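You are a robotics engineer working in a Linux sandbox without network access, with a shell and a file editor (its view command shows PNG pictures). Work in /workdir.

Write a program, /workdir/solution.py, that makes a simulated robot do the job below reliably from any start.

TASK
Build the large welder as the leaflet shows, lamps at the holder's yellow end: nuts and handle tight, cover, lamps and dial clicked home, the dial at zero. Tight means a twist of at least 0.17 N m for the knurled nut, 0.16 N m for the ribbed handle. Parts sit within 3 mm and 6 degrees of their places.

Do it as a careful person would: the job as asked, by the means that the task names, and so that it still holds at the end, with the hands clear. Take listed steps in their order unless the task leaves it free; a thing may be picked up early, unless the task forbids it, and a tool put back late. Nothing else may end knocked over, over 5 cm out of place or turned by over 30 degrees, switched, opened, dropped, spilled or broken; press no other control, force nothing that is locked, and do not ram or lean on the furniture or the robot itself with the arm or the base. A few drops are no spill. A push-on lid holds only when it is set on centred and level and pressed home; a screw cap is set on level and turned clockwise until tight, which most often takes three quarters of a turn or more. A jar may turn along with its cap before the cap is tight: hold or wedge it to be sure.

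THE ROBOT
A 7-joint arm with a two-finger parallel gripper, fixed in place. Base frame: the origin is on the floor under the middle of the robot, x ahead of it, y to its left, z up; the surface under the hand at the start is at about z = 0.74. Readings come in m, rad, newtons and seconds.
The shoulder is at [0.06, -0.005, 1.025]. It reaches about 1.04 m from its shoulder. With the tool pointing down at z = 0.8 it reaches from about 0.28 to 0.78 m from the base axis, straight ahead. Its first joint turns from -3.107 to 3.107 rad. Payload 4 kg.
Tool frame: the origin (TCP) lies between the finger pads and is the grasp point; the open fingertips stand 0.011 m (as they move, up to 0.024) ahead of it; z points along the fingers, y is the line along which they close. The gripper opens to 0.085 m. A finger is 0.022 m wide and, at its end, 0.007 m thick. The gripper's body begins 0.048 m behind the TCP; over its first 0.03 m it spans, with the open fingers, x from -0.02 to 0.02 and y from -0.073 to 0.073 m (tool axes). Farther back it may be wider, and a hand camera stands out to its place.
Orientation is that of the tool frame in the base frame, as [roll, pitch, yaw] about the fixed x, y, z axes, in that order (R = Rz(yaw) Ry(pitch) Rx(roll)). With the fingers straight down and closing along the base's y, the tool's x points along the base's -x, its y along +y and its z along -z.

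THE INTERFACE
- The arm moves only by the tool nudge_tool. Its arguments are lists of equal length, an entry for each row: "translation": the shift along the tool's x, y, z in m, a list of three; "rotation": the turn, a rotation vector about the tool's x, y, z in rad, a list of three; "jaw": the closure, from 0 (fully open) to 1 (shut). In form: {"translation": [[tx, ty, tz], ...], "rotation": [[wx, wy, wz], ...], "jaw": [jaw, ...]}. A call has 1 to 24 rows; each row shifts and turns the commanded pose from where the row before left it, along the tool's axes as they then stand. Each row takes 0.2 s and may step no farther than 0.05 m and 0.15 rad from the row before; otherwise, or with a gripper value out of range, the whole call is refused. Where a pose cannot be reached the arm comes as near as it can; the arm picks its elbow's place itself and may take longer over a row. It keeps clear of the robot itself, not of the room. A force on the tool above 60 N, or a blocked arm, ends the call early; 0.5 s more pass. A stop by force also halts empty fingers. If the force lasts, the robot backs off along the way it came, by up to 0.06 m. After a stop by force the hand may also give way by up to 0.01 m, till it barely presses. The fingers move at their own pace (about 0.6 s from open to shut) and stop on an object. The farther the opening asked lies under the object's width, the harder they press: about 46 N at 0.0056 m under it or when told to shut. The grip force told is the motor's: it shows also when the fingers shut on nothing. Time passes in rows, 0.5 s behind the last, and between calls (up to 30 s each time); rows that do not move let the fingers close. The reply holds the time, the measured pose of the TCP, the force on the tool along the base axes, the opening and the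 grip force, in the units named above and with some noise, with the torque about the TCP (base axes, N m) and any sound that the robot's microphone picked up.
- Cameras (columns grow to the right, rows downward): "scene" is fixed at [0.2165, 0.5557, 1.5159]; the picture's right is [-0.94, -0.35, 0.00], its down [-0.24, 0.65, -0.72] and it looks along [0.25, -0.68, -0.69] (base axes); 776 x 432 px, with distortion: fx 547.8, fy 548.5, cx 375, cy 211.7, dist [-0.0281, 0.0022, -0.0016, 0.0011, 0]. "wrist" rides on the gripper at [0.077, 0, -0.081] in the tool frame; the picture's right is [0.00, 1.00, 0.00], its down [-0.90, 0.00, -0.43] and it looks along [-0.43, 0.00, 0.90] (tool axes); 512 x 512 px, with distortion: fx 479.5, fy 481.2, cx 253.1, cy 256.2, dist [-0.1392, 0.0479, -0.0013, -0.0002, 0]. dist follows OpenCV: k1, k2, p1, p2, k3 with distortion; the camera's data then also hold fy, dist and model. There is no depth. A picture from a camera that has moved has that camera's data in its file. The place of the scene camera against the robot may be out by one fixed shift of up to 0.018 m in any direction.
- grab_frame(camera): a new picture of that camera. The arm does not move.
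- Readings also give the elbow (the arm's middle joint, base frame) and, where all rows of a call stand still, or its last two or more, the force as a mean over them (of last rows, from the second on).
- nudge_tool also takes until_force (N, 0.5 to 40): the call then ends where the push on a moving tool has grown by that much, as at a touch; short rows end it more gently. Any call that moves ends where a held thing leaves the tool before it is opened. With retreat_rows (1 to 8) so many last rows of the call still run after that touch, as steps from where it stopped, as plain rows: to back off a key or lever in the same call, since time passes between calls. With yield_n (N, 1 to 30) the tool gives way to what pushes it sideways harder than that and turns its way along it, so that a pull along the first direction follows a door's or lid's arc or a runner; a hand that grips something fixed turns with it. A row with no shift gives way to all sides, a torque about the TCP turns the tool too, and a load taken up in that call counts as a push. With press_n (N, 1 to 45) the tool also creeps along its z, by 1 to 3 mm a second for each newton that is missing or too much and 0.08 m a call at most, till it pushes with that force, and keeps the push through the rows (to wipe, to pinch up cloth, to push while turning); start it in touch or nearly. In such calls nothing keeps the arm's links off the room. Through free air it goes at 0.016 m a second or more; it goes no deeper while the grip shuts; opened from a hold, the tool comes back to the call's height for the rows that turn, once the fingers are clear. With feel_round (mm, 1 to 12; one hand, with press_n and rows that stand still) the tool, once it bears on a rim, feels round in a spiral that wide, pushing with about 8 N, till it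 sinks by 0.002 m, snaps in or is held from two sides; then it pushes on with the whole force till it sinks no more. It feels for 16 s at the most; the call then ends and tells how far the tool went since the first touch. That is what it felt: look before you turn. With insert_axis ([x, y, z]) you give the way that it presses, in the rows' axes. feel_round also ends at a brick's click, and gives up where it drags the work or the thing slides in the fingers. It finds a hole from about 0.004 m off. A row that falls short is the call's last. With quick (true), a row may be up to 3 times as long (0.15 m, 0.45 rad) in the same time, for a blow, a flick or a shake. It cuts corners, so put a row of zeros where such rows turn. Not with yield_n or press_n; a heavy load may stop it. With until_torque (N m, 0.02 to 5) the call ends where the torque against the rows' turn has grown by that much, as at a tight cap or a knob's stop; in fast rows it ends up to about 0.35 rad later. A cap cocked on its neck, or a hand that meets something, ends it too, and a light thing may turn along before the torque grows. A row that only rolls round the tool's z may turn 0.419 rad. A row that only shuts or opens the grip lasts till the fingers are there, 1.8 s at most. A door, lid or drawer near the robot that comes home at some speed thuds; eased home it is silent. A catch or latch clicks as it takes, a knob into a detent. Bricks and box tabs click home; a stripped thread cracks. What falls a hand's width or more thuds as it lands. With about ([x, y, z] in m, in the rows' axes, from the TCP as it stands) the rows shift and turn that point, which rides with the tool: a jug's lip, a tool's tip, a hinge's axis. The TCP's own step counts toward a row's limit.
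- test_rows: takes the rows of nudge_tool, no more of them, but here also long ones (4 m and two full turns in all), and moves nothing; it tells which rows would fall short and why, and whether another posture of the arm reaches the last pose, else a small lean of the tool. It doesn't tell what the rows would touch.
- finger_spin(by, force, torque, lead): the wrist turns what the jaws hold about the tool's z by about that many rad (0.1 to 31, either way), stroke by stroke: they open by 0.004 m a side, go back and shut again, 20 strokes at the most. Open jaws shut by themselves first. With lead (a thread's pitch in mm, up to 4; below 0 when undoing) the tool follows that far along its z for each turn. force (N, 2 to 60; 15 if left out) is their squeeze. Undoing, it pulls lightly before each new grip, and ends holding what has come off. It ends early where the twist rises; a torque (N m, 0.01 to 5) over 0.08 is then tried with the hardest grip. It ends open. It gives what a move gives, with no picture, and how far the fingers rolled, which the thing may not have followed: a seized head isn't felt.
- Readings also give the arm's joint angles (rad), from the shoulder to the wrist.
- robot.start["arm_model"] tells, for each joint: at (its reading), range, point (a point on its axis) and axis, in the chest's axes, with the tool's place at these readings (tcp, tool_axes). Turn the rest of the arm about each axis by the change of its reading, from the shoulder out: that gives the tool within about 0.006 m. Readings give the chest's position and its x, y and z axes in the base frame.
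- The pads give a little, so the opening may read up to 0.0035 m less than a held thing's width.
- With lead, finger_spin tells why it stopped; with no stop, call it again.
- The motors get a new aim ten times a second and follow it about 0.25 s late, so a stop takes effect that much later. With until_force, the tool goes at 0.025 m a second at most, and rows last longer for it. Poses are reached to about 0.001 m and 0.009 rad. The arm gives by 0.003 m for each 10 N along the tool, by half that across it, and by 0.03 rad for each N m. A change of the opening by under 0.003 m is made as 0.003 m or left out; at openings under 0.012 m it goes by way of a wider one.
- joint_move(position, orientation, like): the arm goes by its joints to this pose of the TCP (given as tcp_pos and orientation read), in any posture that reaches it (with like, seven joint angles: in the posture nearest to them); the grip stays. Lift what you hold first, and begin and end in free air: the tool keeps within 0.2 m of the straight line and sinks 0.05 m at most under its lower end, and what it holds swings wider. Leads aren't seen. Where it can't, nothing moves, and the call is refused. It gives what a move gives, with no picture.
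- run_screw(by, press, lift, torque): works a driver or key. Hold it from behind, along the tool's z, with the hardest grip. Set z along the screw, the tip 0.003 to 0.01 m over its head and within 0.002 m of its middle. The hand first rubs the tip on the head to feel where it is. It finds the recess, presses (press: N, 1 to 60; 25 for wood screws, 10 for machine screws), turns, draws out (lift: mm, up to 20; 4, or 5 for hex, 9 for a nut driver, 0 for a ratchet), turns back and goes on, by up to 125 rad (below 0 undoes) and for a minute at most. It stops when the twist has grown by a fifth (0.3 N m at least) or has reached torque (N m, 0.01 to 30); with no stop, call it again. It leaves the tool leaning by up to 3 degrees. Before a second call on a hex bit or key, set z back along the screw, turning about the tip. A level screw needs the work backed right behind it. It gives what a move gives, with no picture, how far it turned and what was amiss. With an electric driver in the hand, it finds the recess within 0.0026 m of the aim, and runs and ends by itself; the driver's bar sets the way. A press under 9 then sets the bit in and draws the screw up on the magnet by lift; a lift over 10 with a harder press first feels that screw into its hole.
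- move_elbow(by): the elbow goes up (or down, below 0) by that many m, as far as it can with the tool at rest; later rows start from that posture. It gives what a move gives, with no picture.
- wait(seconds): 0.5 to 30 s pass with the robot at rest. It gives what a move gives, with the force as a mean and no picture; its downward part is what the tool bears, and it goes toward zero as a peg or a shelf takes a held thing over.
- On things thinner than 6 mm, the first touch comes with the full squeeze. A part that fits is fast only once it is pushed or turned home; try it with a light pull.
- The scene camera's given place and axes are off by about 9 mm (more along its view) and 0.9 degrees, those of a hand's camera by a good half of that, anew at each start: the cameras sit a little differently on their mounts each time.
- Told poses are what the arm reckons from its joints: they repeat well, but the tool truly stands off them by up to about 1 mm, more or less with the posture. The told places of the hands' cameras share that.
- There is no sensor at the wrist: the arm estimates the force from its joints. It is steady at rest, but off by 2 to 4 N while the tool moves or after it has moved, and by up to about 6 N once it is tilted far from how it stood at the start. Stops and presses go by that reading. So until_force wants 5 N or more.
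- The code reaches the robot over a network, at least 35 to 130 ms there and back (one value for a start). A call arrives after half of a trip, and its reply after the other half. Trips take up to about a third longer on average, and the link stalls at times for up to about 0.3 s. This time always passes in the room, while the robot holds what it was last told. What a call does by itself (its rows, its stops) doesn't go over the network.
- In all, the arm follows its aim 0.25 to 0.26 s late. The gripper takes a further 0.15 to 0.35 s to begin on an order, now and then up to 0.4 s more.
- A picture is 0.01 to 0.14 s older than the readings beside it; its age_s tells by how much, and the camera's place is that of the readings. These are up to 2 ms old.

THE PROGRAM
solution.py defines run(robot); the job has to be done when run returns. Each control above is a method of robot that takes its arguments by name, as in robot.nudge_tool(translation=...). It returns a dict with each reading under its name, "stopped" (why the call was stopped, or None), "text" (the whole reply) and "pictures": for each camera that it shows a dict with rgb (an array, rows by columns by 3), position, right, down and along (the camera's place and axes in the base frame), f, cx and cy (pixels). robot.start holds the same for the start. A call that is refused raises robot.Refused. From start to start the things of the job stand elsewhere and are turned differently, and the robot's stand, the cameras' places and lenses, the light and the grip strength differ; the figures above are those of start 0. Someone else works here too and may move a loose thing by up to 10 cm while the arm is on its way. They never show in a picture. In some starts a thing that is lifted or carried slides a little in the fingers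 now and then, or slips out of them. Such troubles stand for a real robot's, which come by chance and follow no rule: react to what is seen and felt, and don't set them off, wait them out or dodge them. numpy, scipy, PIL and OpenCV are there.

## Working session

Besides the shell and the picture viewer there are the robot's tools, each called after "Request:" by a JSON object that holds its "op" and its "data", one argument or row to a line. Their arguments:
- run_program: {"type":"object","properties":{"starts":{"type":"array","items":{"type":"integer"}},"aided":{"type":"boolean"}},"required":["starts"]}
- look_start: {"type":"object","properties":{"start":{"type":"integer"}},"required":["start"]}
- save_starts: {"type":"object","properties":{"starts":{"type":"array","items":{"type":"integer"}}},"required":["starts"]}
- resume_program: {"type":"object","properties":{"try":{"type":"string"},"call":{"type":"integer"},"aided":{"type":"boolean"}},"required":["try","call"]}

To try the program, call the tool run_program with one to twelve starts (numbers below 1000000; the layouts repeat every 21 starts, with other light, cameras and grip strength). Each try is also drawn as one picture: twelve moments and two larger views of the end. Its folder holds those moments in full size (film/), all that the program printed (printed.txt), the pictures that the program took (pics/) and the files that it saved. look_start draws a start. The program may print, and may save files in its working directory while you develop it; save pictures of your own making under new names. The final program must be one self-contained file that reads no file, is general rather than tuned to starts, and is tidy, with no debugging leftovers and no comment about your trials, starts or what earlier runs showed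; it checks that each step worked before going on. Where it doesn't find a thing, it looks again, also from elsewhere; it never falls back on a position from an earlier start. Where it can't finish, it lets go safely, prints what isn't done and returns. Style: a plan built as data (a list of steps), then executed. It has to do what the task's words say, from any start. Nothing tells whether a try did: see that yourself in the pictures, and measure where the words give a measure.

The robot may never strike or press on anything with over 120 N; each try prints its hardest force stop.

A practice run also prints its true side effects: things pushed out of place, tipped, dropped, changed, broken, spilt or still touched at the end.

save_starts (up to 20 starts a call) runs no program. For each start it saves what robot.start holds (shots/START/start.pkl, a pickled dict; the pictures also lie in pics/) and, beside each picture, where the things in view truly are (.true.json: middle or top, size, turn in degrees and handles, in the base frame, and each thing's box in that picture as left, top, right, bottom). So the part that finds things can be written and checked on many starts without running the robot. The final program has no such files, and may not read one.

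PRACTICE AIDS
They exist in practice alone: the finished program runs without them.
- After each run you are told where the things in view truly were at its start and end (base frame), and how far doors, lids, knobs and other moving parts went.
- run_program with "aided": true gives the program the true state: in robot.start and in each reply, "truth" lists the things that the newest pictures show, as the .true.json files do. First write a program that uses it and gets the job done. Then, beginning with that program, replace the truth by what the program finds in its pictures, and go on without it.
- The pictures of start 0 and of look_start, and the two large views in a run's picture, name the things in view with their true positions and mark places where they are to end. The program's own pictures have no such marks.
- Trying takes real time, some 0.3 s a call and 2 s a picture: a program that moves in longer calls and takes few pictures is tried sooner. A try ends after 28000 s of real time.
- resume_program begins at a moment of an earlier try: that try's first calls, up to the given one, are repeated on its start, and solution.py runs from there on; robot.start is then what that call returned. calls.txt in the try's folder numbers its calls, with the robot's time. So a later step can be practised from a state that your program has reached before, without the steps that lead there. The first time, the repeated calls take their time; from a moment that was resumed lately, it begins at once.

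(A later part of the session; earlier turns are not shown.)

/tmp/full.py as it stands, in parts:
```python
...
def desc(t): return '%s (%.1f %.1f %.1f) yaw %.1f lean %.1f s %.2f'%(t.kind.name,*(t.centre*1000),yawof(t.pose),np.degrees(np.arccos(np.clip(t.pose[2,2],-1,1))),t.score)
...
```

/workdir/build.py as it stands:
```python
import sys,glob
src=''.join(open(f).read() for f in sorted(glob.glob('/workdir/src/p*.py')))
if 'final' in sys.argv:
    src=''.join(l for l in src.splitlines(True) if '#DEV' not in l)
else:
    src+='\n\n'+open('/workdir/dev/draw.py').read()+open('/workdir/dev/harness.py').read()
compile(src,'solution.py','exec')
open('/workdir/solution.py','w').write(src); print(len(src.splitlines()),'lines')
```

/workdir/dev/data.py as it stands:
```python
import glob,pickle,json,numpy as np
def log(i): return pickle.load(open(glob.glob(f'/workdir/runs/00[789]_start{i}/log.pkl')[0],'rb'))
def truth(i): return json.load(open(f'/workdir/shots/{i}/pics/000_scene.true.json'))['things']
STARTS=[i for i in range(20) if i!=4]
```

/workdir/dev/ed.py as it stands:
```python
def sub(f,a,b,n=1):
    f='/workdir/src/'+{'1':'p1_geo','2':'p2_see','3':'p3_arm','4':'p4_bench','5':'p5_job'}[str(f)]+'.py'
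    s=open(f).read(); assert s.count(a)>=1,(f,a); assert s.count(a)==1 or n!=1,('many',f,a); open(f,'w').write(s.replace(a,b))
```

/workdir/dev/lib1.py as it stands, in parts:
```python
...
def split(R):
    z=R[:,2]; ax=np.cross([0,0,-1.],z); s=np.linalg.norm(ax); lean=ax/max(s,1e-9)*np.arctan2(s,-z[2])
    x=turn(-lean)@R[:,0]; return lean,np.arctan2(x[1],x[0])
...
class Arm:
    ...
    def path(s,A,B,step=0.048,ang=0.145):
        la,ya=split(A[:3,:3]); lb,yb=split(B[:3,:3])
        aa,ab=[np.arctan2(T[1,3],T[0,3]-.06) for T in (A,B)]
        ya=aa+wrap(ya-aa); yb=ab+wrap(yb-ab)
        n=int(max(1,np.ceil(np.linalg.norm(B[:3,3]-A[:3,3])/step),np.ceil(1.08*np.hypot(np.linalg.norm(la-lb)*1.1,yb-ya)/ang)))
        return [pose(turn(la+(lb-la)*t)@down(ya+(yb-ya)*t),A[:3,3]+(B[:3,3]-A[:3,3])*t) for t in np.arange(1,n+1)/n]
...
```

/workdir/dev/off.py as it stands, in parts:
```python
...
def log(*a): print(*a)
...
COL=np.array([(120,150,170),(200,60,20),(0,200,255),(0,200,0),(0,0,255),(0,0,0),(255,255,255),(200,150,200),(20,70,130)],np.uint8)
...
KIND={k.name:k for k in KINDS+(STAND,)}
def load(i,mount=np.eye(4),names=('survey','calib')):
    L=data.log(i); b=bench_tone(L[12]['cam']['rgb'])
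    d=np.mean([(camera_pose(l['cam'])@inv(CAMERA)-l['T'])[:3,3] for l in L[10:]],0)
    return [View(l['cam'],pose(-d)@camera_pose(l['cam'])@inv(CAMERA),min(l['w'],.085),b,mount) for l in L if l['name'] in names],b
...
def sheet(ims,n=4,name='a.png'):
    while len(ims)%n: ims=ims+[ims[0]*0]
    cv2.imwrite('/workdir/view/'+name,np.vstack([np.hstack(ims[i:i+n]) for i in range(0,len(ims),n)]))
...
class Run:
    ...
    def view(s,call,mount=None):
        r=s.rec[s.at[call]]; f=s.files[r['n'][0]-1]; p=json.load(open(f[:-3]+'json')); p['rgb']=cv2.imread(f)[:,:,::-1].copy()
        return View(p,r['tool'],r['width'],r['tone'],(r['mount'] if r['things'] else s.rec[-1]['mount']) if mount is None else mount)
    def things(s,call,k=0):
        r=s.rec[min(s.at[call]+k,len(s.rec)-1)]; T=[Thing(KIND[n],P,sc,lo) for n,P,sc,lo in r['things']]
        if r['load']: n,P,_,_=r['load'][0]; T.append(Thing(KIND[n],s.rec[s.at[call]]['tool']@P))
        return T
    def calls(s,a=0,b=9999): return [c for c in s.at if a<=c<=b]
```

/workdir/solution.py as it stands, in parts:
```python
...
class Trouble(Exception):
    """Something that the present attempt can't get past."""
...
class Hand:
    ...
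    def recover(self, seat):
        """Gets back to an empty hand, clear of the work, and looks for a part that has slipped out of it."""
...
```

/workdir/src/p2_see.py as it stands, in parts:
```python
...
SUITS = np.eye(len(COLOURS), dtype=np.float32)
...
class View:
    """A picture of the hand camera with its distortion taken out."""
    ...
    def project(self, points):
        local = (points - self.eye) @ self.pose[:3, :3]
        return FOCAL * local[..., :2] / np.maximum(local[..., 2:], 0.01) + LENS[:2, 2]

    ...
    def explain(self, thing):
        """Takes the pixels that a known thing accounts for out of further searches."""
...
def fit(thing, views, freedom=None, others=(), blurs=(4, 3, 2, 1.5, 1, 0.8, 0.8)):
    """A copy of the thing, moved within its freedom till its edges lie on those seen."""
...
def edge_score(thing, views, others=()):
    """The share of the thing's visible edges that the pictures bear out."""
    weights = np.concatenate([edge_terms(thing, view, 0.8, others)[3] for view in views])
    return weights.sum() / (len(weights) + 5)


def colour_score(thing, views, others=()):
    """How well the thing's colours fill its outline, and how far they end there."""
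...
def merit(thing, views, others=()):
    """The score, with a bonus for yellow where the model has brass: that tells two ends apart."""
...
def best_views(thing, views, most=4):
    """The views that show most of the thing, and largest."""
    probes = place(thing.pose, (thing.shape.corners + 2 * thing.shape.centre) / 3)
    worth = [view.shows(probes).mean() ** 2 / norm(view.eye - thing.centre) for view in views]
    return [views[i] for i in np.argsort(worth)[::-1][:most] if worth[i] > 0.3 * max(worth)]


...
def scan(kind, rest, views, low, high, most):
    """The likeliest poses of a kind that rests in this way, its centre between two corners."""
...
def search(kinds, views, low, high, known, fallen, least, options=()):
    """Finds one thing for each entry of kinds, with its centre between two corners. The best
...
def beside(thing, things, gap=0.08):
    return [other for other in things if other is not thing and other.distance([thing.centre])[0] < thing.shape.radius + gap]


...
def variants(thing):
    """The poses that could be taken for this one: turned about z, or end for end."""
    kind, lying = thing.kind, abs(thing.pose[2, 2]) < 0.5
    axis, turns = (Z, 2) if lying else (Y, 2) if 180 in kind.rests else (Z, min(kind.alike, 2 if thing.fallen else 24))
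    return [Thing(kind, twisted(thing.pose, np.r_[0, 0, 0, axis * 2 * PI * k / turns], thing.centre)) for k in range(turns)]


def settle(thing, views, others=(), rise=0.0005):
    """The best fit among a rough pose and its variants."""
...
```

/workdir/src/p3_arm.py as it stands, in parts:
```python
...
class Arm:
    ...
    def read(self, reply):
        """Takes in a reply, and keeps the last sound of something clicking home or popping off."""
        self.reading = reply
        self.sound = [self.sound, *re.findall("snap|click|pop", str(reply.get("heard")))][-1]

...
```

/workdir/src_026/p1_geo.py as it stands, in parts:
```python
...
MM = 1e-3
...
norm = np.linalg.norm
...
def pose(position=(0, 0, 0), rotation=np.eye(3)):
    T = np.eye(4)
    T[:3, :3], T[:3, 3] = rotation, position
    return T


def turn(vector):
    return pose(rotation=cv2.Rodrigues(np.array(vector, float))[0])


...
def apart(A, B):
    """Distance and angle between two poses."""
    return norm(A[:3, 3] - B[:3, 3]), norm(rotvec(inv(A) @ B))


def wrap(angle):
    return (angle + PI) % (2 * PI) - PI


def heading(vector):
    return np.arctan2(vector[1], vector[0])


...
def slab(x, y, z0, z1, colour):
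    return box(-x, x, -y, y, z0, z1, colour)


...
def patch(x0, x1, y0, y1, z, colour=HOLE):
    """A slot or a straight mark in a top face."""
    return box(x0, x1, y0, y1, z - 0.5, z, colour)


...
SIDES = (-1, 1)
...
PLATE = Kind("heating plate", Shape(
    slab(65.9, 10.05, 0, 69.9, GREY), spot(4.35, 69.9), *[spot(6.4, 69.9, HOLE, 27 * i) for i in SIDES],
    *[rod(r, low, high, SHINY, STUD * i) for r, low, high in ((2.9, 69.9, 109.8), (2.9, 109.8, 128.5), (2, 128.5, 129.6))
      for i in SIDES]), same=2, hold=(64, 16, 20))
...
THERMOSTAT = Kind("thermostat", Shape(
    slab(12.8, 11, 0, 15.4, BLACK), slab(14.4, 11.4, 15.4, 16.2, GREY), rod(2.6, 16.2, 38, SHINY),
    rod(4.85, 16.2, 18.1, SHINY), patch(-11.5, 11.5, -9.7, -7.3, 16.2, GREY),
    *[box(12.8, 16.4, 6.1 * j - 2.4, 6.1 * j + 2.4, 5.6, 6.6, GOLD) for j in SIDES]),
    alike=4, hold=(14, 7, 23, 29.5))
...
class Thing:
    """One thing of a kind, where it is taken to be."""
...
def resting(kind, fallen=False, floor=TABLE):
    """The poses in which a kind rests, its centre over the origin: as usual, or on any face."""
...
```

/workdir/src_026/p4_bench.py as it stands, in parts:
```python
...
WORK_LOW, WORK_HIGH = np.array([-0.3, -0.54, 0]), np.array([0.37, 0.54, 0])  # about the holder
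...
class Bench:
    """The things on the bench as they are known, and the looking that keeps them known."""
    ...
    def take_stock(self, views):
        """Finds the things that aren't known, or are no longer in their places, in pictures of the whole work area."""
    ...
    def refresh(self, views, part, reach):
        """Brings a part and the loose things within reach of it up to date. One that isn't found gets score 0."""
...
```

```bash
cd /workdir/dev; export OMP_NUM_THREADS=1 OPENBLAS_NUM_THREADS=1; grep -h "seen thermostat" ../runs/026*/log.txt ../runs/022_start51/log.txt| cut -c12-140; cat > t76.py <<'E'
import off as O, re
from off import *
class A: tool=np.eye(4)
r=Run('026_start77'); last=r.rec[-1]
def vw(x):
    f=r.files[x['n'][0]-1]; p=json.load(open(f[:-3]+'json')); p['rgb']=cv2.imread(f)[:,:,::-1].copy(); return View(p,x['tool'],x['width'],x['tone'],last['mount'])
_s=O.settle
def st(t,*a,**k):
    r=_s(t,*a,**k); norm((r.centre-(.46,-.123,0))[:2])<.03 and print('   cand',desc(t),'->',desc(r)); return r
O.settle=st; O.log=lambda *a:print([s for s in a[-1].split(';') if 'therm' in s])
for e in ((),tuple(3*k*a for k in SIDES for a in (X,Y))):
    THERMOSTAT.echoes=e
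    b=Bench(A()); b.things=r.things(r.calls(48,90)[0])[:1]; b.holder=b.things[0]; b.take_stock([vw(x) for x in r.rec[22:44]])
E
python3 t76.py
```

```text
 seen thermostat (429.3 -272.5 759.1) yaw 83.7 lean 0.0 s 0.73 [-0.2 0.3 0.1 | 0 0 19] [72.9 38.5 61.3 31.8]
 seen thermostat (429.6 -272.7 759.5) yaw 83.3 lean 0.0 s 0.50 [0.4 -0.3 0.5 | 0 0 -7] [50.3 21.8 42.8 20.3]
 seen thermostat (349.0 -414.7 760.0) yaw 134.4 lean 0.0 s 0.62 [-0.1 -0.1 1.0 | 0 0 8] [61.6 20.4 48.3 20.7]
 seen thermostat (615.4 -472.0 759.5) yaw 35.5 lean 0.0 s 0.72 [-0.3 -0.4 0.5 | 0 0 8] [71.8 26.7 61.1 28.1]
 seen thermostat (412.4 -442.3 759.9) yaw -170.6 lean 0.0 s 0.70 [0.2 -0.2 0.9 | 0 0 -2] [69.7 24.1 59.9 22.7]
 seen thermostat (425.3 -165.4 759.5) yaw -63.0 lean 0.0 s 0.62 [0.0 0.3 0.5 | 0 0 -15] [61.7 24.8 58.  21.9]
 seen thermostat (445.8 -117.5 759.8) yaw 176.4 lean 0.0 s 0.52 [-0.1 -0.2 0.8 | 0 0 0] [52.2 19.3 44.9 19.3]
 seen thermostat (732.5 362.9 750.6) yaw -12.5 lean 94.1 s 0.33 [0.5 0.2 -1.1 | -4 -29 -12] [33.8  3.5]
 seen thermostat (733.0 363.8 747.8) yaw -12.8 lean 94.5 s 0.29 [1.0 1.2 -3.8 | 19 -27 -20] [28.9  3.4]
 seen thermostat (460.1 -123.4 759.7) yaw 6.2 lean 0.0 s 0.50 [0.2 1.1 0.7 | 0 0 16] [51.6 23.1 40.2 21.9]
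 seen thermostat (444.1 -158.7 760.0) yaw -160.4 lean 0.0 s 0.47 [-0.3 0.2 1.0 | 0 0 7] [47.5 20.7 40.1 19.5]
 seen thermostat (690.0 -238.0 759.2) yaw 75.1 lean 0.0 s 0.71 [-0.3 -1.2 0.2 | 0 0 -8] [71.8 25.7 59.3 27.5]
 seen thermostat (369.4 -287.1 759.6) yaw 130.1 lean 0.0 s 0.56 [0.1 0.2 0.6 | 0 0 -1] [55.7 16.3 42.8 14.1]
 seen thermostat (494.2 -98.7 759.7) yaw -174.3 lean 0.0 s 0.70 [-0.6 0.2 0.7 | 0 0 -2] [70.  29.3 61.9 31.1]
 seen thermostat (744.7 -148.2 758.5) yaw 143.0 lean 0.0 s 0.48 [0.2 0.0 -0.5 | 0 0 10] [48.2 21.9 38.4 22.5]
 seen thermostat (744.7 -148.0 759.5) yaw 142.6 lean 0.0 s 0.67 [-0.0 0.1 0.5 | 0 0 -8] [67.1 25.2 54.2 23. ]
 seen thermostat (670.7 -119.5 759.3) yaw 106.0 lean 0.0 s 0.67 [-0.2 0.0 0.3 | 0 0 -7] [65.8 29.9 55.7 29. ]
 seen thermostat (441.8 221.2 759.0) yaw -150.2 lean 0.1 s 0.70 [0.7 0.8 -0.1 | 0 -0 1] [69.8 25.2 55.9 24.8]
   cand thermostat (455.2 -120.5 759.0) yaw 96.9 lean 0.0 s 0.47 -> thermostat (456.9 -121.8 757.7) yaw -170.8 lean 0.0 s 0.42
   cand thermostat (455.2 -120.5 759.0) yaw 96.9 lean 0.0 s 0.47 -> thermostat (456.9 -121.8 757.7) yaw -170.8 lean 0.0 s 0.42
[' thermostat (456.9 -121.8 759.0) yaw -170.8 lean 0.0 s 0.42']
   cand thermostat (455.2 -120.5 759.0) yaw 96.9 lean 0.0 s 0.47 -> thermostat (460.0 -123.5 759.7) yaw 6.5 lean 0.0 s 0.62
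[' thermostat (460.0 -123.5 759.0) yaw 6.5 lean 0.0 s 0.62']
```

```bash
cd /workdir/dev; export OMP_NUM_THREADS=1 OPENBLAS_NUM_THREADS=1; python3 - <<'E'
from ed import sub
sub(1,'''    alike=4, hold=(14, 7, 23, 29.5))''','''    alike=4, echoes=tuple(3 * side * axis for side in SIDES for axis in (X, Y)), hold=(14, 7, 23, 29.5))''')
E
cat > t77.py <<'E'
import off as O, re
from off import *
ims=[];cases=[]
for d in sorted(glob.glob('/workdir/runs/02[126]_*')):
    L=open(d+'/log.txt').read(); m=re.search(r'== thermostat(?:.*\n)*? *(\d+) +\d+ +seen thermostat \((.*?)\) yaw (\S+) lean 0.\d s (0.[3-9]\d)',L)
    if not m: continue
    r=Run(os.path.basename(d)); c=int(m[1]); cs=r.calls(c-12,c)[-2:]; V=[r.view(x) for x in cs]; T=r.things(c,1); t=[t for t in T if t.kind is THERMOSTAT][0]
    cases.append((float(m[4]),d[-11:],V,t.pose,[(o.kind.name,o.pose) for o in beside(t,T)]))
cases.sort(key=lambda c:c[0]); pickle.dump([(a,b,[{k:v for k,v in x.__dict__.items() if k!='fingers'} for x in V],P,o) for a,b,V,P,o in cases],open('/tmp/therm.pkl','wb'))
print([c[0] for c in cases])
for s,n,V,P,o in cases[:4]:
    t=Thing(THERMOSTAT,P); print(n,s,['c%.2f e%.2f'%(colour_score(t,[v]),edge_score(t,[v])) for v in V])
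    for v in V:
        cx,cy=v.project(t.centre); h=70; k=80/h; M=np.array([[k,0,80-k*cx],[0,k,80-k*cy]])
        ims.append(cv2.warpAffine(v.rgb[:,:,::-1],M,(160,160),flags=cv2.INTER_CUBIC)); ims.append(cv2.warpAffine(COL[v.labels],M,(160,160),flags=cv2.INTER_NEAREST))
sheet(ims[0::2]+ims[1::2],8)
E
python3 t77.py
```

```text
[0.47, 0.5, 0.5, 0.52, 0.55, 0.55, 0.55, 0.56, 0.57, 0.58, 0.58, 0.61, 0.62, 0.62, 0.62, 0.62, 0.64, 0.64, 0.64, 0.66, 0.67, 0.67, 0.69, 0.69, 0.7, 0.7, 0.7, 0.7, 0.71, 0.72, 0.72, 0.72, 0.78]
026_start78 0.47 ['c0.46 e0.74', 'c0.66 e0.73']
026_start62 0.5 ['c0.44 e0.73', 'c0.81 e0.75']
026_start77 0.5 ['c0.72 e0.70', 'c0.62 e0.53']
026_start74 0.52 ['c0.68 e0.71', 'c0.40 e0.74']
```

View /workdir/view/a.png

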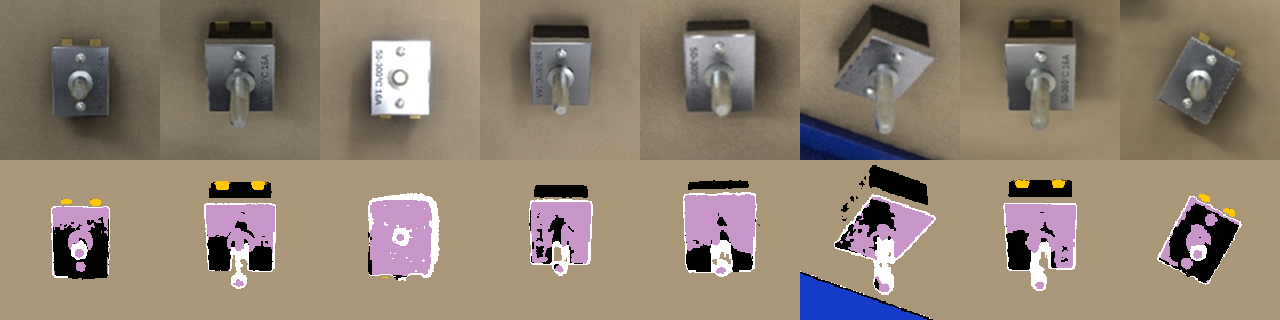

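```bash
cd /workdir/dev; export OMP_NUM_THREADS=1 OPENBLAS_NUM_THREADS=1; python3 - <<'E'
from ed import sub
sub(1,'''PAPER, GLEAM) = COLOURS = range(13)''','''PAPER, GLEAM, STEEL) = COLOURS = range(14)''')
sub(1,'''slab(14.4, 11.4, 15.4, 16.2, GREY)''','''slab(14.4, 11.4, 15.4, 16.2, STEEL)''')
sub(1,'''patch(-11.5, 11.5, -9.7, -7.3, 16.2, GREY)''','''patch(-11.5, 11.5, -9.7, -7.3, 16.2, STEEL)''')
sub(2,'''SUITS[GLEAM, [GREY, WHITE]] = 1
''','''SUITS[GLEAM, [GREY, WHITE]] = 1
SUITS[STEEL, [GREY, WHITE, BLACK]] = 1, 0.8, 0.6
''')
E
cat > t78.py <<'E'
# replay the first surveys and compare with the run's own
import off as O, re
from off import *
class A: tool=np.eye(4)
O.log=lambda *a:None
for d in sorted(glob.glob('/workdir/runs/'+sys.argv[1]+'_*')):
    r=Run(os.path.basename(d)); last=r.rec[-1]; L=open(d+'/log.txt').read()
    def vw(x):
        f=r.files[x['n'][0]-1]; p=json.load(open(f[:-3]+'json')); p['rgb']=cv2.imread(f)[:,:,::-1].copy(); return View(p,x['tool'],x['width'],x['tone'],last['mount'])
    old=[Thing(KIND[n],P,sc,lo) for n,P,sc,lo in r.rec[44]['things']]
    b=Bench(A()); b.things=old[:1]; b.holder=b.things[0]; b.take_stock([vw(x) for x in r.rec[22:44]])
    diff=[desc(t) for t in b.things if not any(o.kind is t.kind and norm(o.centre-t.centre)<.003 and (t.kind.same!=1 or apart(o.pose,t.pose)[1]<.2) for o in old)]
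    t=[t for t in b.things if t.kind is THERMOSTAT][0]
    m=re.search(r'== thermostat(?:.*\n)*? *(\d+) +\d+ +seen thermostat \((.*?)\) yaw (\S+) lean 0.\d s (0.[3-9]\d)',L); s=''
    if m:
        c=int(m[1]); cs=r.calls(c-12,c)[-2:]; b2=Bench(A()); b2.things=r.things(cs[0]); b2.holder=b2.things[0]; p=[t for t in b2.things if t.kind is THERMOSTAT][0]
        b2.refresh([r.view(x) for x in cs],p,.06); s='close %s->%.2f dyaw %.0f d %.1f'%(m[4],p.score,np.degrees(wrap(heading(p.pose[:3,0])-np.radians(float(m[3])))),norm((p.centre/MM-np.array(m[2].split(),float))[:2]))
    print(d[-11:],len(old),len(b.things),'%.2f'%t.score,s,diff,flush=True)
E
(timeout 570 python3 t78.py 022 > /tmp/a.txt 2>&1 &) ; timeout 560 python3 t78.py 026; sleep 10; cat /tmp/a.txt
```

```text
026_start62 23 23 0.68 close 0.50->0.52 dyaw -0 d 0.2 []
026_start65 23 23 0.56 close 0.62->0.65 dyaw 0 d 0.0 []
026_start66 23 23 0.62 close 0.72->0.73 dyaw 0 d 0.0 []
026_start71 23 23 0.55 close 0.70->0.70 dyaw -0 d 0.1 []
026_start73 23 23 0.61 close 0.62->0.62 dyaw 0 d 0.0 []
026_start74 23 23 0.56 close 0.52->0.66 dyaw 0 d 0.0 []
026_start77 23 23 0.63 close 0.50->0.58 dyaw 0 d 0.2 ['thermostat (460.1 -123.5 759.0) yaw 6.1 lean 0.0 s 0.63']
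026_start78 23 23 0.77 close 0.47->0.65 dyaw 0 d 0.0 []
026_start79 22 22 0.64 close 0.71->0.72 dyaw 0 d 0.1 []
022_start24 23 23 0.61 close 0.69->0.71 dyaw -0 d 0.1 []
022_start27 23 23 0.72 close 0.64->0.69 dyaw -0 d 0.1 []
022_start42 23 23 0.77 close 0.57->0.60 dyaw 0 d 0.1 []
022_start43 23 23 0.64 close 0.62->0.70 dyaw -0 d 0.0 []
022_start45 23 23 0.57 close 0.70->0.70 dyaw 0 d 0.0 []
022_start46 23 23 0.74 close 0.78->0.79 dyaw 0 d 0.1 []
022_start47 23 23 0.52 close 0.67->0.69 dyaw 0 d 0.0 []
022_start48 23 23 0.70 close 0.62->0.68 dyaw -0 d 0.0 []
022_start49 23 23 0.57 close 0.69->0.70 dyaw -0 d 0.0 []
```

```bash
cd /workdir/dev; export OMP_NUM_THREADS=1 OPENBLAS_NUM_THREADS=1; for s in 79; do grep stock ../runs/026_start$s/log.txt | cut -c1-12; grep stock ../runs/026_start$s/log.txt | head -1 | tr ';' '\n' | sed 's/ (.*//' | sort | uniq -c | tr '\n' ' ' | tr -s ' '; echo; grep stock ../runs/026_start$s/log.txt | tail -1 | tr ';' '\n' | tail -3; done; grep -E "lamp \(|rack" ../runs/026_start79/log.txt | grep -v stock | head -12 | cut -c1-120; grep -c stock ../runs/026*/log.txt | tr '\n' ' '
```

```text
  46   56 st
  82  118 st
 1 46 56 stock holder 2 cartridge heater 2 ceramic spacer 1 cooler 1 cover 1 dial 1 handle 1 heat shield 2 knurled nut 1 leaflet 1 leaflet's stand 1 mounting flange 1 rack 1 red lamp 2 short spacer 1 temperature probe 1 thermostat 1 white lamp 
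 ceramic spacer (390.2 -155.5 751.7) yaw 0.0 lean 0.0 s 0.67
 red lamp (741.1 -60.5 747.5) yaw 103.4 lean 90.0 s 0.67
 heating plate (533.7 9.7 804.8) yaw 90.7 lean 0.0 s 0.73
 159  244   seen white lamp (705.8 -146.3 748.3) yaw -124.1 lean 90.0 s 0.56 [0.5 -0.8 0.8 | 0 -0 -24] [51.   7.6]
 159  244   seen red lamp (741.3 -60.7 745.6) yaw 103.4 lean 90.0 s 0.63 [0.2 -0.2 -1.9 | -0 0 0] [62.5  1.2]
 597 1302   seen white lamp (705.7 -146.1 748.4) yaw -124.1 lean 90.0 s 0.59 [-0.1 0.2 0.9 | 0 0 1] [51.3  7.8]
 597 1302   STAGE white lamp (409.9 -318.1 747.8) yaw -120.0 lean 90.0 s 0.00 
 614 1344   seen white lamp (408.2 -316.5 747.4) yaw -124.0 lean 90.0 s 0.52 [-1.2 0.7 -0.1 | 0 0 -67] [67.   7.1]
 645 1396   seen red lamp (741.3 -61.1 746.0) yaw 104.6 lean 90.0 s 0.63 [0.2 -0.3 -1.5 | 0 0 20] [63.4  1. ]
 645 1396   STAGE red lamp (409.9 -318.1 747.8) yaw -120.0 lean 90.0 s 0.00 
 663 1456   seen red lamp (412.1 -318.6 746.7) yaw -115.1 lean 90.0 s 0.42 [1.0 0.1 -0.8 | 0 0 87] [53.1  1.3]
 663 1456   SOUGHT red lamp (412.7 -318.9 748.4) yaw -120.1 lean 90.0 s 0.66
../runs/026_start62/log.txt:1 ../runs/026_start65/log.txt:1 ../runs/026_start66/log.txt:1 ../runs/026_start71/log.txt:1 ../runs/026_start73/log.txt:1 ../runs/026_start74/log.txt:1 ../runs/026_start77/log.txt:2 ../runs/026_start78/log.txt:1 ../runs/026_start79/log.txt:2 ../runs/026_start80/log.txt:1 ../runs/026_start81/log.txt:1 ../runs/026_start82/log.txt:2 
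```

```bash
cd /workdir/dev; export OMP_NUM_THREADS=1 OPENBLAS_NUM_THREADS=1; cat > t79.py <<'E'
import off as O, re
from off import *
r=Run('026_start79'); last=r.rec[-1]
def vw(x):
    f=r.files[x['n'][0]-1]; p=json.load(open(f[:-3]+'json')); p['rgb']=cv2.imread(f)[:,:,::-1].copy(); return View(p,x['tool'],x['width'],x['tone'],last['mount'])
V=[vw(x) for x in r.rec[22:44]]; T=[Thing(KIND[n],P,sc,lo) for n,P,sc,lo in r.rec[44]['things']]
for v in V:
    for x in T[:4]: v.explain(x)
G=scan(PLATE,resting(PLATE)[0],V,T[0].centre+WORK_LOW,T[0].centre+WORK_HIGH,4)
for g in G:
    s=settle(g,V,beside(g,T[:4])); print(desc(g),'c%.2f'%colour_score(g,best_views(g,V,2)),'->',desc(s))
t=Thing(PLATE,pose((.5337,.0097,.74))@turn(np.radians(90.7)*Z)); s=settle(t,V); B=best_views(s,V); print(desc(s),[('%.2f %.2f'%(colour_score(s,[v]),edge_score(s,[v]))) for v in B])
ims=[]
for v in B:
    cx,cy=v.project(s.centre); h=170; k=150/h; M=np.array([[k,0,150-k*cx],[0,k,150-k*cy]])
    ims.append(cv2.warpAffine(v.rgb[:,:,::-1],M,(300,300),flags=cv2.INTER_CUBIC)); ims.append(cv2.warpAffine(COL[v.labels],M,(300,300),flags=cv2.INTER_NEAREST))
sheet(ims[0::2]+ims[1::2],len(B))
E
python3 t79.py
```

```text
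heating plate (542.8 9.7 804.8) yaw 91.6 lean 0.0 s 0.73 c0.35 -> heating plate (541.7 9.2 804.4) yaw 92.0 lean 0.0 s 0.17
heating plate (542.8 -41.4 804.8) yaw 91.6 lean 0.0 s 0.64 c0.31 -> heating plate (543.0 -42.3 804.8) yaw 91.6 lean 0.0 s 0.10
heating plate (540.5 56.2 804.8) yaw 94.7 lean 0.0 s 0.64 c0.28 -> heating plate (539.9 57.0 804.8) yaw 93.1 lean 0.0 s 0.09
heating plate (382.4 -778.1 804.8) yaw 178.4 lean 0.0 s 0.63 c0.14 -> heating plate (382.6 -778.5 804.4) yaw 179.6 lean 0.0 s 0.03
heating plate (533.6 9.7 804.8) yaw 90.7 lean 0.0 s 0.73 ['0.80 0.78', '0.85 0.70']
```

View /workdir/view/a.png

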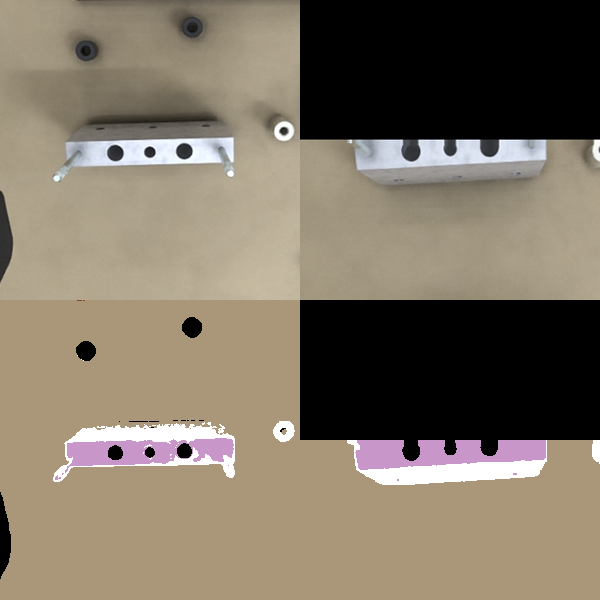

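```bash
cd /workdir/dev; export OMP_NUM_THREADS=1 OPENBLAS_NUM_THREADS=1; python3 - <<'E'
from ed import sub
sub(1,'''      for i in SIDES]), same=2, hold=(64, 16, 20))''','''      for i in SIDES]), same=2, echoes=tuple(4.5 * k * Y for k in (-2, -1, 1, 2)), hold=(64, 16, 20))''')
E
python3 t79.py | head -2; sed -i "s/sys.argv\[1\]+'_\*'/sys.argv[1]/" t78.py; (timeout 500 python3 t78.py '02[26]_start[5]*' > /tmp/a.txt 2>&1; python3 sim.py 2 >> /tmp/a.txt 2>&1 &) & timeout 500 python3 t78.py '026_start[78][9012]'; wait; sleep 60; cat /tmp/a.txt
```

```text
heating plate (542.8 9.7 804.8) yaw 91.6 lean 0.0 s 0.73 c0.35 -> heating plate (533.5 9.8 804.7) yaw 90.8 lean 0.0 s 0.71
heating plate (542.8 -41.4 804.8) yaw 91.6 lean 0.0 s 0.64 c0.31 -> heating plate (534.8 -44.0 804.9) yaw 91.6 lean 0.0 s 0.18
026_start71 23 23 0.55 close 0.70->0.70 dyaw -0 d 0.1 []
026_start79 22 23 0.64 close 0.71->0.72 dyaw 0 d 0.1 ['heating plate (533.5 9.8 804.8) yaw 90.8 lean 0.0 s 0.71']
026_start80 23 23 0.59 close 0.56->0.66 dyaw 0 d 0.1 []
026_start81 23 23 0.71 close 0.70->0.74 dyaw 0 d 0.2 []
026_start82 23 23 0.69 close 0.67->0.68 dyaw -0 d 0.0 []
022_start51 23 23 0.72 close 0.70->0.73 dyaw 0 d 0.0 []
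022_start54 23 23 0.58 close 0.58->0.65 dyaw 0 d 0.1 []
022_start55 23 23 0.65 close 0.72->0.78 dyaw -0 d 0.2 []
2 55s 2633 1nut:stage(knur); dial:stage; white l:stage; handle:stage
```

```bash
cd /workdir/dev; export OMP_NUM_THREADS=1 OPENBLAS_NUM_THREADS=1; cat > t80.py <<'E'
import off as O, re
from off import *
for d in sorted(glob.glob('/workdir/runs/'+sys.argv[1])):
    r=Run(os.path.basename(d)); L=open(d+'/log.txt').read(); s=d[-11:]
    for nxt,kind in (('probe',PLATE),('cooler',THERMOSTAT)):
        m=re.search(r'(\d+) +\d+ +check (.*?)\].*\n.*== '+nxt,L); c=int(m[1]); V=[r.view(x) for x in r.calls(c-8,c)[-2:]]; T=r.things(c,1)
        t=[t for t in T if t.kind is kind][0]; oth=beside(t,T); seen=settle(t,V,oth,rise=.004)
        vs=sorted(merit(fit(v,V,None,oth),V,oth) for v in variants(seen)) 
        s+=' | was %s now %.0f %.0f d%.1f a%.2f margin %.2f'%(m[2][1:],100*seen.score,100*edge_score(seen,V,oth),1000*apart(seen.pose,t.pose)[0],apart(seen.pose,t.pose)[1],vs[-1]-vs[-2] if len(vs)>1 else 0)
    print(s,flush=True)
E
(python3 t80.py '022_*' > /tmp/a.txt 2>&1 &); python3 t80.py '026_*'; sleep 8; cat /tmp/a.txt
```

```text
026_start62 | was 72.6 78.7 now 73 79 d0.2 a0.00 margin 0.00 | was 80.4 76.1 now 81 76 d0.1 a0.00 margin 0.24
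026_start65 | was 73.  77.6 now 73 77 d0.1 a0.00 margin 0.00 | was 74.4 72.5 now 76 73 d0.8 a0.00 margin 0.29
026_start66 | was 73.4 78.2 now 73 78 d0.5 a0.00 margin 0.00 | was 77.6 76.1 now 80 76 d1.0 a0.00 margin 0.24
026_start71 | was 70.3 79.  now 70 79 d0.5 a0.00 margin 0.00 | was 80.5 76.7 now 81 77 d0.4 a0.00 margin 0.32
026_start73 | was 66.5 71.9 now 67 72 d0.2 a0.00 margin 0.00 | was 73.4 69.  now 74 69 d0.6 a0.00 margin 0.28
026_start74 | was 70.7 77.7 now 71 78 d0.4 a0.00 margin 0.00 | was 80.4 75.6 now 80 76 d0.3 a0.00 margin 0.31
026_start77 | was 69.2 75.1 now 69 75 d0.5 a0.00 margin 0.00 | was 72.3 68.7 now 73 69 d0.2 a0.00 margin 0.20
026_start78 | was 72.4 80.2 now 72 80 d0.4 a0.00 margin 0.00 | was 82.6 78.2 now 84 78 d1.0 a0.00 margin 0.26
026_start79 | was 68.9 75.4 now 69 75 d0.8 a0.00 margin 0.00 | was 73.9 73.  now 77 73 d0.1 a0.00 margin 0.25
026_start80 | was 64.6 70.6 now 65 71 d0.8 a0.00 margin 0.00 | was 69.3 68.6 now 72 69 d0.6 a0.01 margin 0.21
026_start81 | was 75.3 79.7 now 75 80 d0.6 a0.00 margin 0.00 | was 80.8 76.7 now 82 76 d1.2 a0.00 margin 0.32
026_start82 | was 74.2 77.4 now 74 77 d0.2 a0.00 margin 0.00 | was 78.7 74.8 now 79 75 d0.1 a0.00 margin 0.22
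022_start24 | was 73.8 77.2 now 74 77 d0.2 a0.00 margin 0.00 | was 79.8 75.3 now 80 75 d0.2 a0.00 margin 0.25
022_start27 | was 74.  79.2 now 74 79 d0.1 a0.00 margin 0.00 | was 72.2 75.8 now 77 76 d0.4 a0.00 margin 0.24
022_start42 | was 73.2 80.2 now 73 80 d0.1 a0.00 margin 0.00 | was 68.9 75.4 now 73 76 d1.4 a0.01 margin 0.09
022_start43 | was 82.7 78.6 now 83 79 d0.2 a0.00 margin 0.00 | was 80.2 75.5 now 80 75 d0.3 a0.00 margin 0.22
022_start45 | was 69.6 75.6 now 70 76 d0.1 a0.00 margin 0.00 | was 77.7 74.5 now 79 74 d0.7 a0.00 margin 0.30
022_start46 | was 72.7 79.4 now 73 79 d0.3 a0.00 margin 0.00 | was 80.5 75.7 now 80 75 d0.1 a0.00 margin 0.27
022_start47 | was 63.2 76.6 now 63 77 d0.1 a0.00 margin 0.00 | was 66.3 72.8 now 69 73 d0.4 a0.00 margin 0.20
022_start48 | was 73.2 78.9 now 73 79 d0.1 a0.00 margin 0.00 | was 82.5 76.2 now 83 76 d0.6 a0.00 margin 0.29
022_start49 | was 70.6 75.8 now 71 76 d0.0 a0.00 margin 0.00 | was 74.  72.6 now 75 72 d0.5 a0.01 margin 0.20
022_start51 | was 72.9 78.8 now 73 79 d0.1 a0.00 margin 0.00 | was 77.3 78.  now 81 78 d0.1 a0.00 margin 0.41
022_start54 | was 65.5 70.6 now 66 71 d0.3 a0.00 margin 0.00 | was 67.5 66.8 now 69 67 d0.4 a0.01 margin 0.17
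022_start55 | was 70.6 77.8 now 71 78 d0.1 a0.00 margin 0.00 | was 78.5 75.4 now 79 75 d0.1 a0.01 margin 0.30
```

```bash
cd /workdir/dev; export OMP_NUM_THREADS=1 OPENBLAS_NUM_THREADS=1; python3 - <<'E'
from ed import sub
sub(4,'''            raise Trouble("the hand was stopped on its way")''','''            slipped = self.load and "left the tool" in arm.stopped
            raise Trouble(f"the {self.load.kind.name} slipped out of the fingers" if slipped else "the hand was stopped on its way")'''.replace('''raise Trouble(f"the {self.load.kind.name} slipped out of the fingers" if slipped else "the hand was stopped on its way")''','''raise Trouble(f"the {self.load.kind.name} slipped out of the fingers" if slipped else "the hand was stopped")'''))
sub(5,'''                if troubles:
                    self.hand.recover(seat)''','''                if troubles:
                    self.hand.recover(seat)''')
sub(5,'''                if troubles.count(troubles[-1]) > 3:
                    break
''','''                if troubles.count(troubles[-1]) > 3:
                    break
                print(f"Trying again: {trouble}.")
''')
E
python3 sim.py 7; cd ..; python3 build.py final && python3 dev/lint.py; cp -r src src_027; cp solution.py solution_027.py; grep -n "#" solution.py | grep -v "^[0-9]*:# -----" | cut -c1-150; sed -n '/def screw/,/def set_pointer/p;/def persist/,$p' solution.py; python3 -c "
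import importlib.util as u; s=u.spec_from_file_location('s','solution.py'); m=u.module_from_spec(s); import sys; sys.modules['s']=m; s.loader.exec_module(m); print(len(m.PLAN),'steps')"
```

```text
7 74s 2777 2nut:stage(knur); white l:stage; red lam:stage; handle:stage; handle:stage
1939 lines
unused def run
undefined set()
1916 50 print(f"Trying again: {trouble}.")
1935 88 print(f"Stopped: {trouble}. Not done: {', '.join(step.name for step in left)}.")
1939 56 print(f"The hand stays where it is: {trouble}.")
208:    same: int = 1       # turns about z in which it is the same; 0 for a round thing
209:    alike: int = 1      # turns about z in which it looks much the same
210:    rests: tuple = (0,)  # leans about y, in degrees, in which it stands or lies unless it has fallen
211:    ends: int = 1       # 2 where it looks the same upside down
212:    echoes: tuple = ()  # shifts (mm) by which a fit may be out and still look fair
213:    hold: tuple = ()    # mm: height of the gripping point, how far the tips may pass it, widths across y and x
278:# The order of looking for things: a small one could be taken for a piece of a larger one.
345:# Boxes of a finger: x, y outward from its gripping face, z from its tip.
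366:CAMERA = pose((0.0769, 0, -0.0813)) @ turn(-0.4446 * Y) @ turn(PI / 2 * Z)  # in the tool frame
370:# Colours as (brightness, red less green, blue less green) in logarithms, relative to the
371:# bench top: label, mean, spread, weight.
388:# How well a pixel's label (column) suits a model's colour (row).
1196:WORK_LOW, WORK_HIGH = np.array([-0.3, -0.54, 0]), np.array([0.37, 0.54, 0])  # about the holder
1199:# Other people's work stands beyond both ends of the work area; the hand keeps above it. In the holder's frame.
1894:                part.turn_over()  # A nut that goes down without taking the thread is upside down.
    def screw(self, step):
        """Spins the held part down its thread; True once it bears the twist from a fresh grip, too.
        The strokes keep to the middle of the wrist's range, since the tool strays near its end."""
        arm, spin = self.arm, self.arm.joints[6]
        wound, stroke = arm.tool @ turn((spin - STROKE / 2) * Z), np.clip(spin + STROKE / 2, 0.5, STROKE)
        wound[:2, 3] = self.seat(step)[:2, 3]
        for _ in range(21):
            arm.call("finger_spin", by=float(stroke), lead=step.lead, torque=TWIST_MARGIN * step.twist, force=20)
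            tight, rolled = "torque asked" in arm.stopped, arm.reading["fingers rolled"]
            if tight and rolled < 0.5 or arm.stopped and not tight:
                return tight
            wound, stroke, arm.opening = raised(wound, -step.lead * MM * rolled / (2 * PI)), STROKE, arm.width
            arm.move(wound, 0.02, rest=2)
        return False

    def set_pointer(self, step, part):
    def persist(self, attempt, seat):
        """Repeats an attempt till it tells that it is done, getting over troubles on the way."""
        troubles = []
        for _ in range(18):
            try:
                if troubles:
                    self.hand.recover(seat)
                if attempt():
                    return
            except Trouble as trouble:
                troubles.append(str(trouble))
                if troubles.count(troubles[-1]) > 3:
                    break
                print(f"Trying again: {trouble}.")
        raise Trouble(troubles[-1] if troubles else "no way to grip the part was found")

    def withdraw(self):
        """Sets down what is still in the hand and takes the hand up, clear of the work."""
        if self.bench.load and self.hand.holds():
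            self.hand.put_aside()
        self.bench.load = None
        self.bench.go(tool_for([heading(self.arm.aim[:3, 3] - SHOULDER), 0.1, 0, 1.5, 0, PI - 1.6, 0]))


def run(robot):
    job, left = Job(robot), list(PLAN)
    try:
        job.prepare()
        while left:
            job.carry_out(left[0])
            left.pop(0)
    except (Trouble, robot.Refused) as trouble:
        print(f"Stopped: {trouble}. Not done: {', '.join(step.name for step in left)}.")
    try:
        job.withdraw()
    except (Trouble, robot.Refused) as trouble:
        print(f"The hand stays where it is: {trouble}.")
19 steps
```

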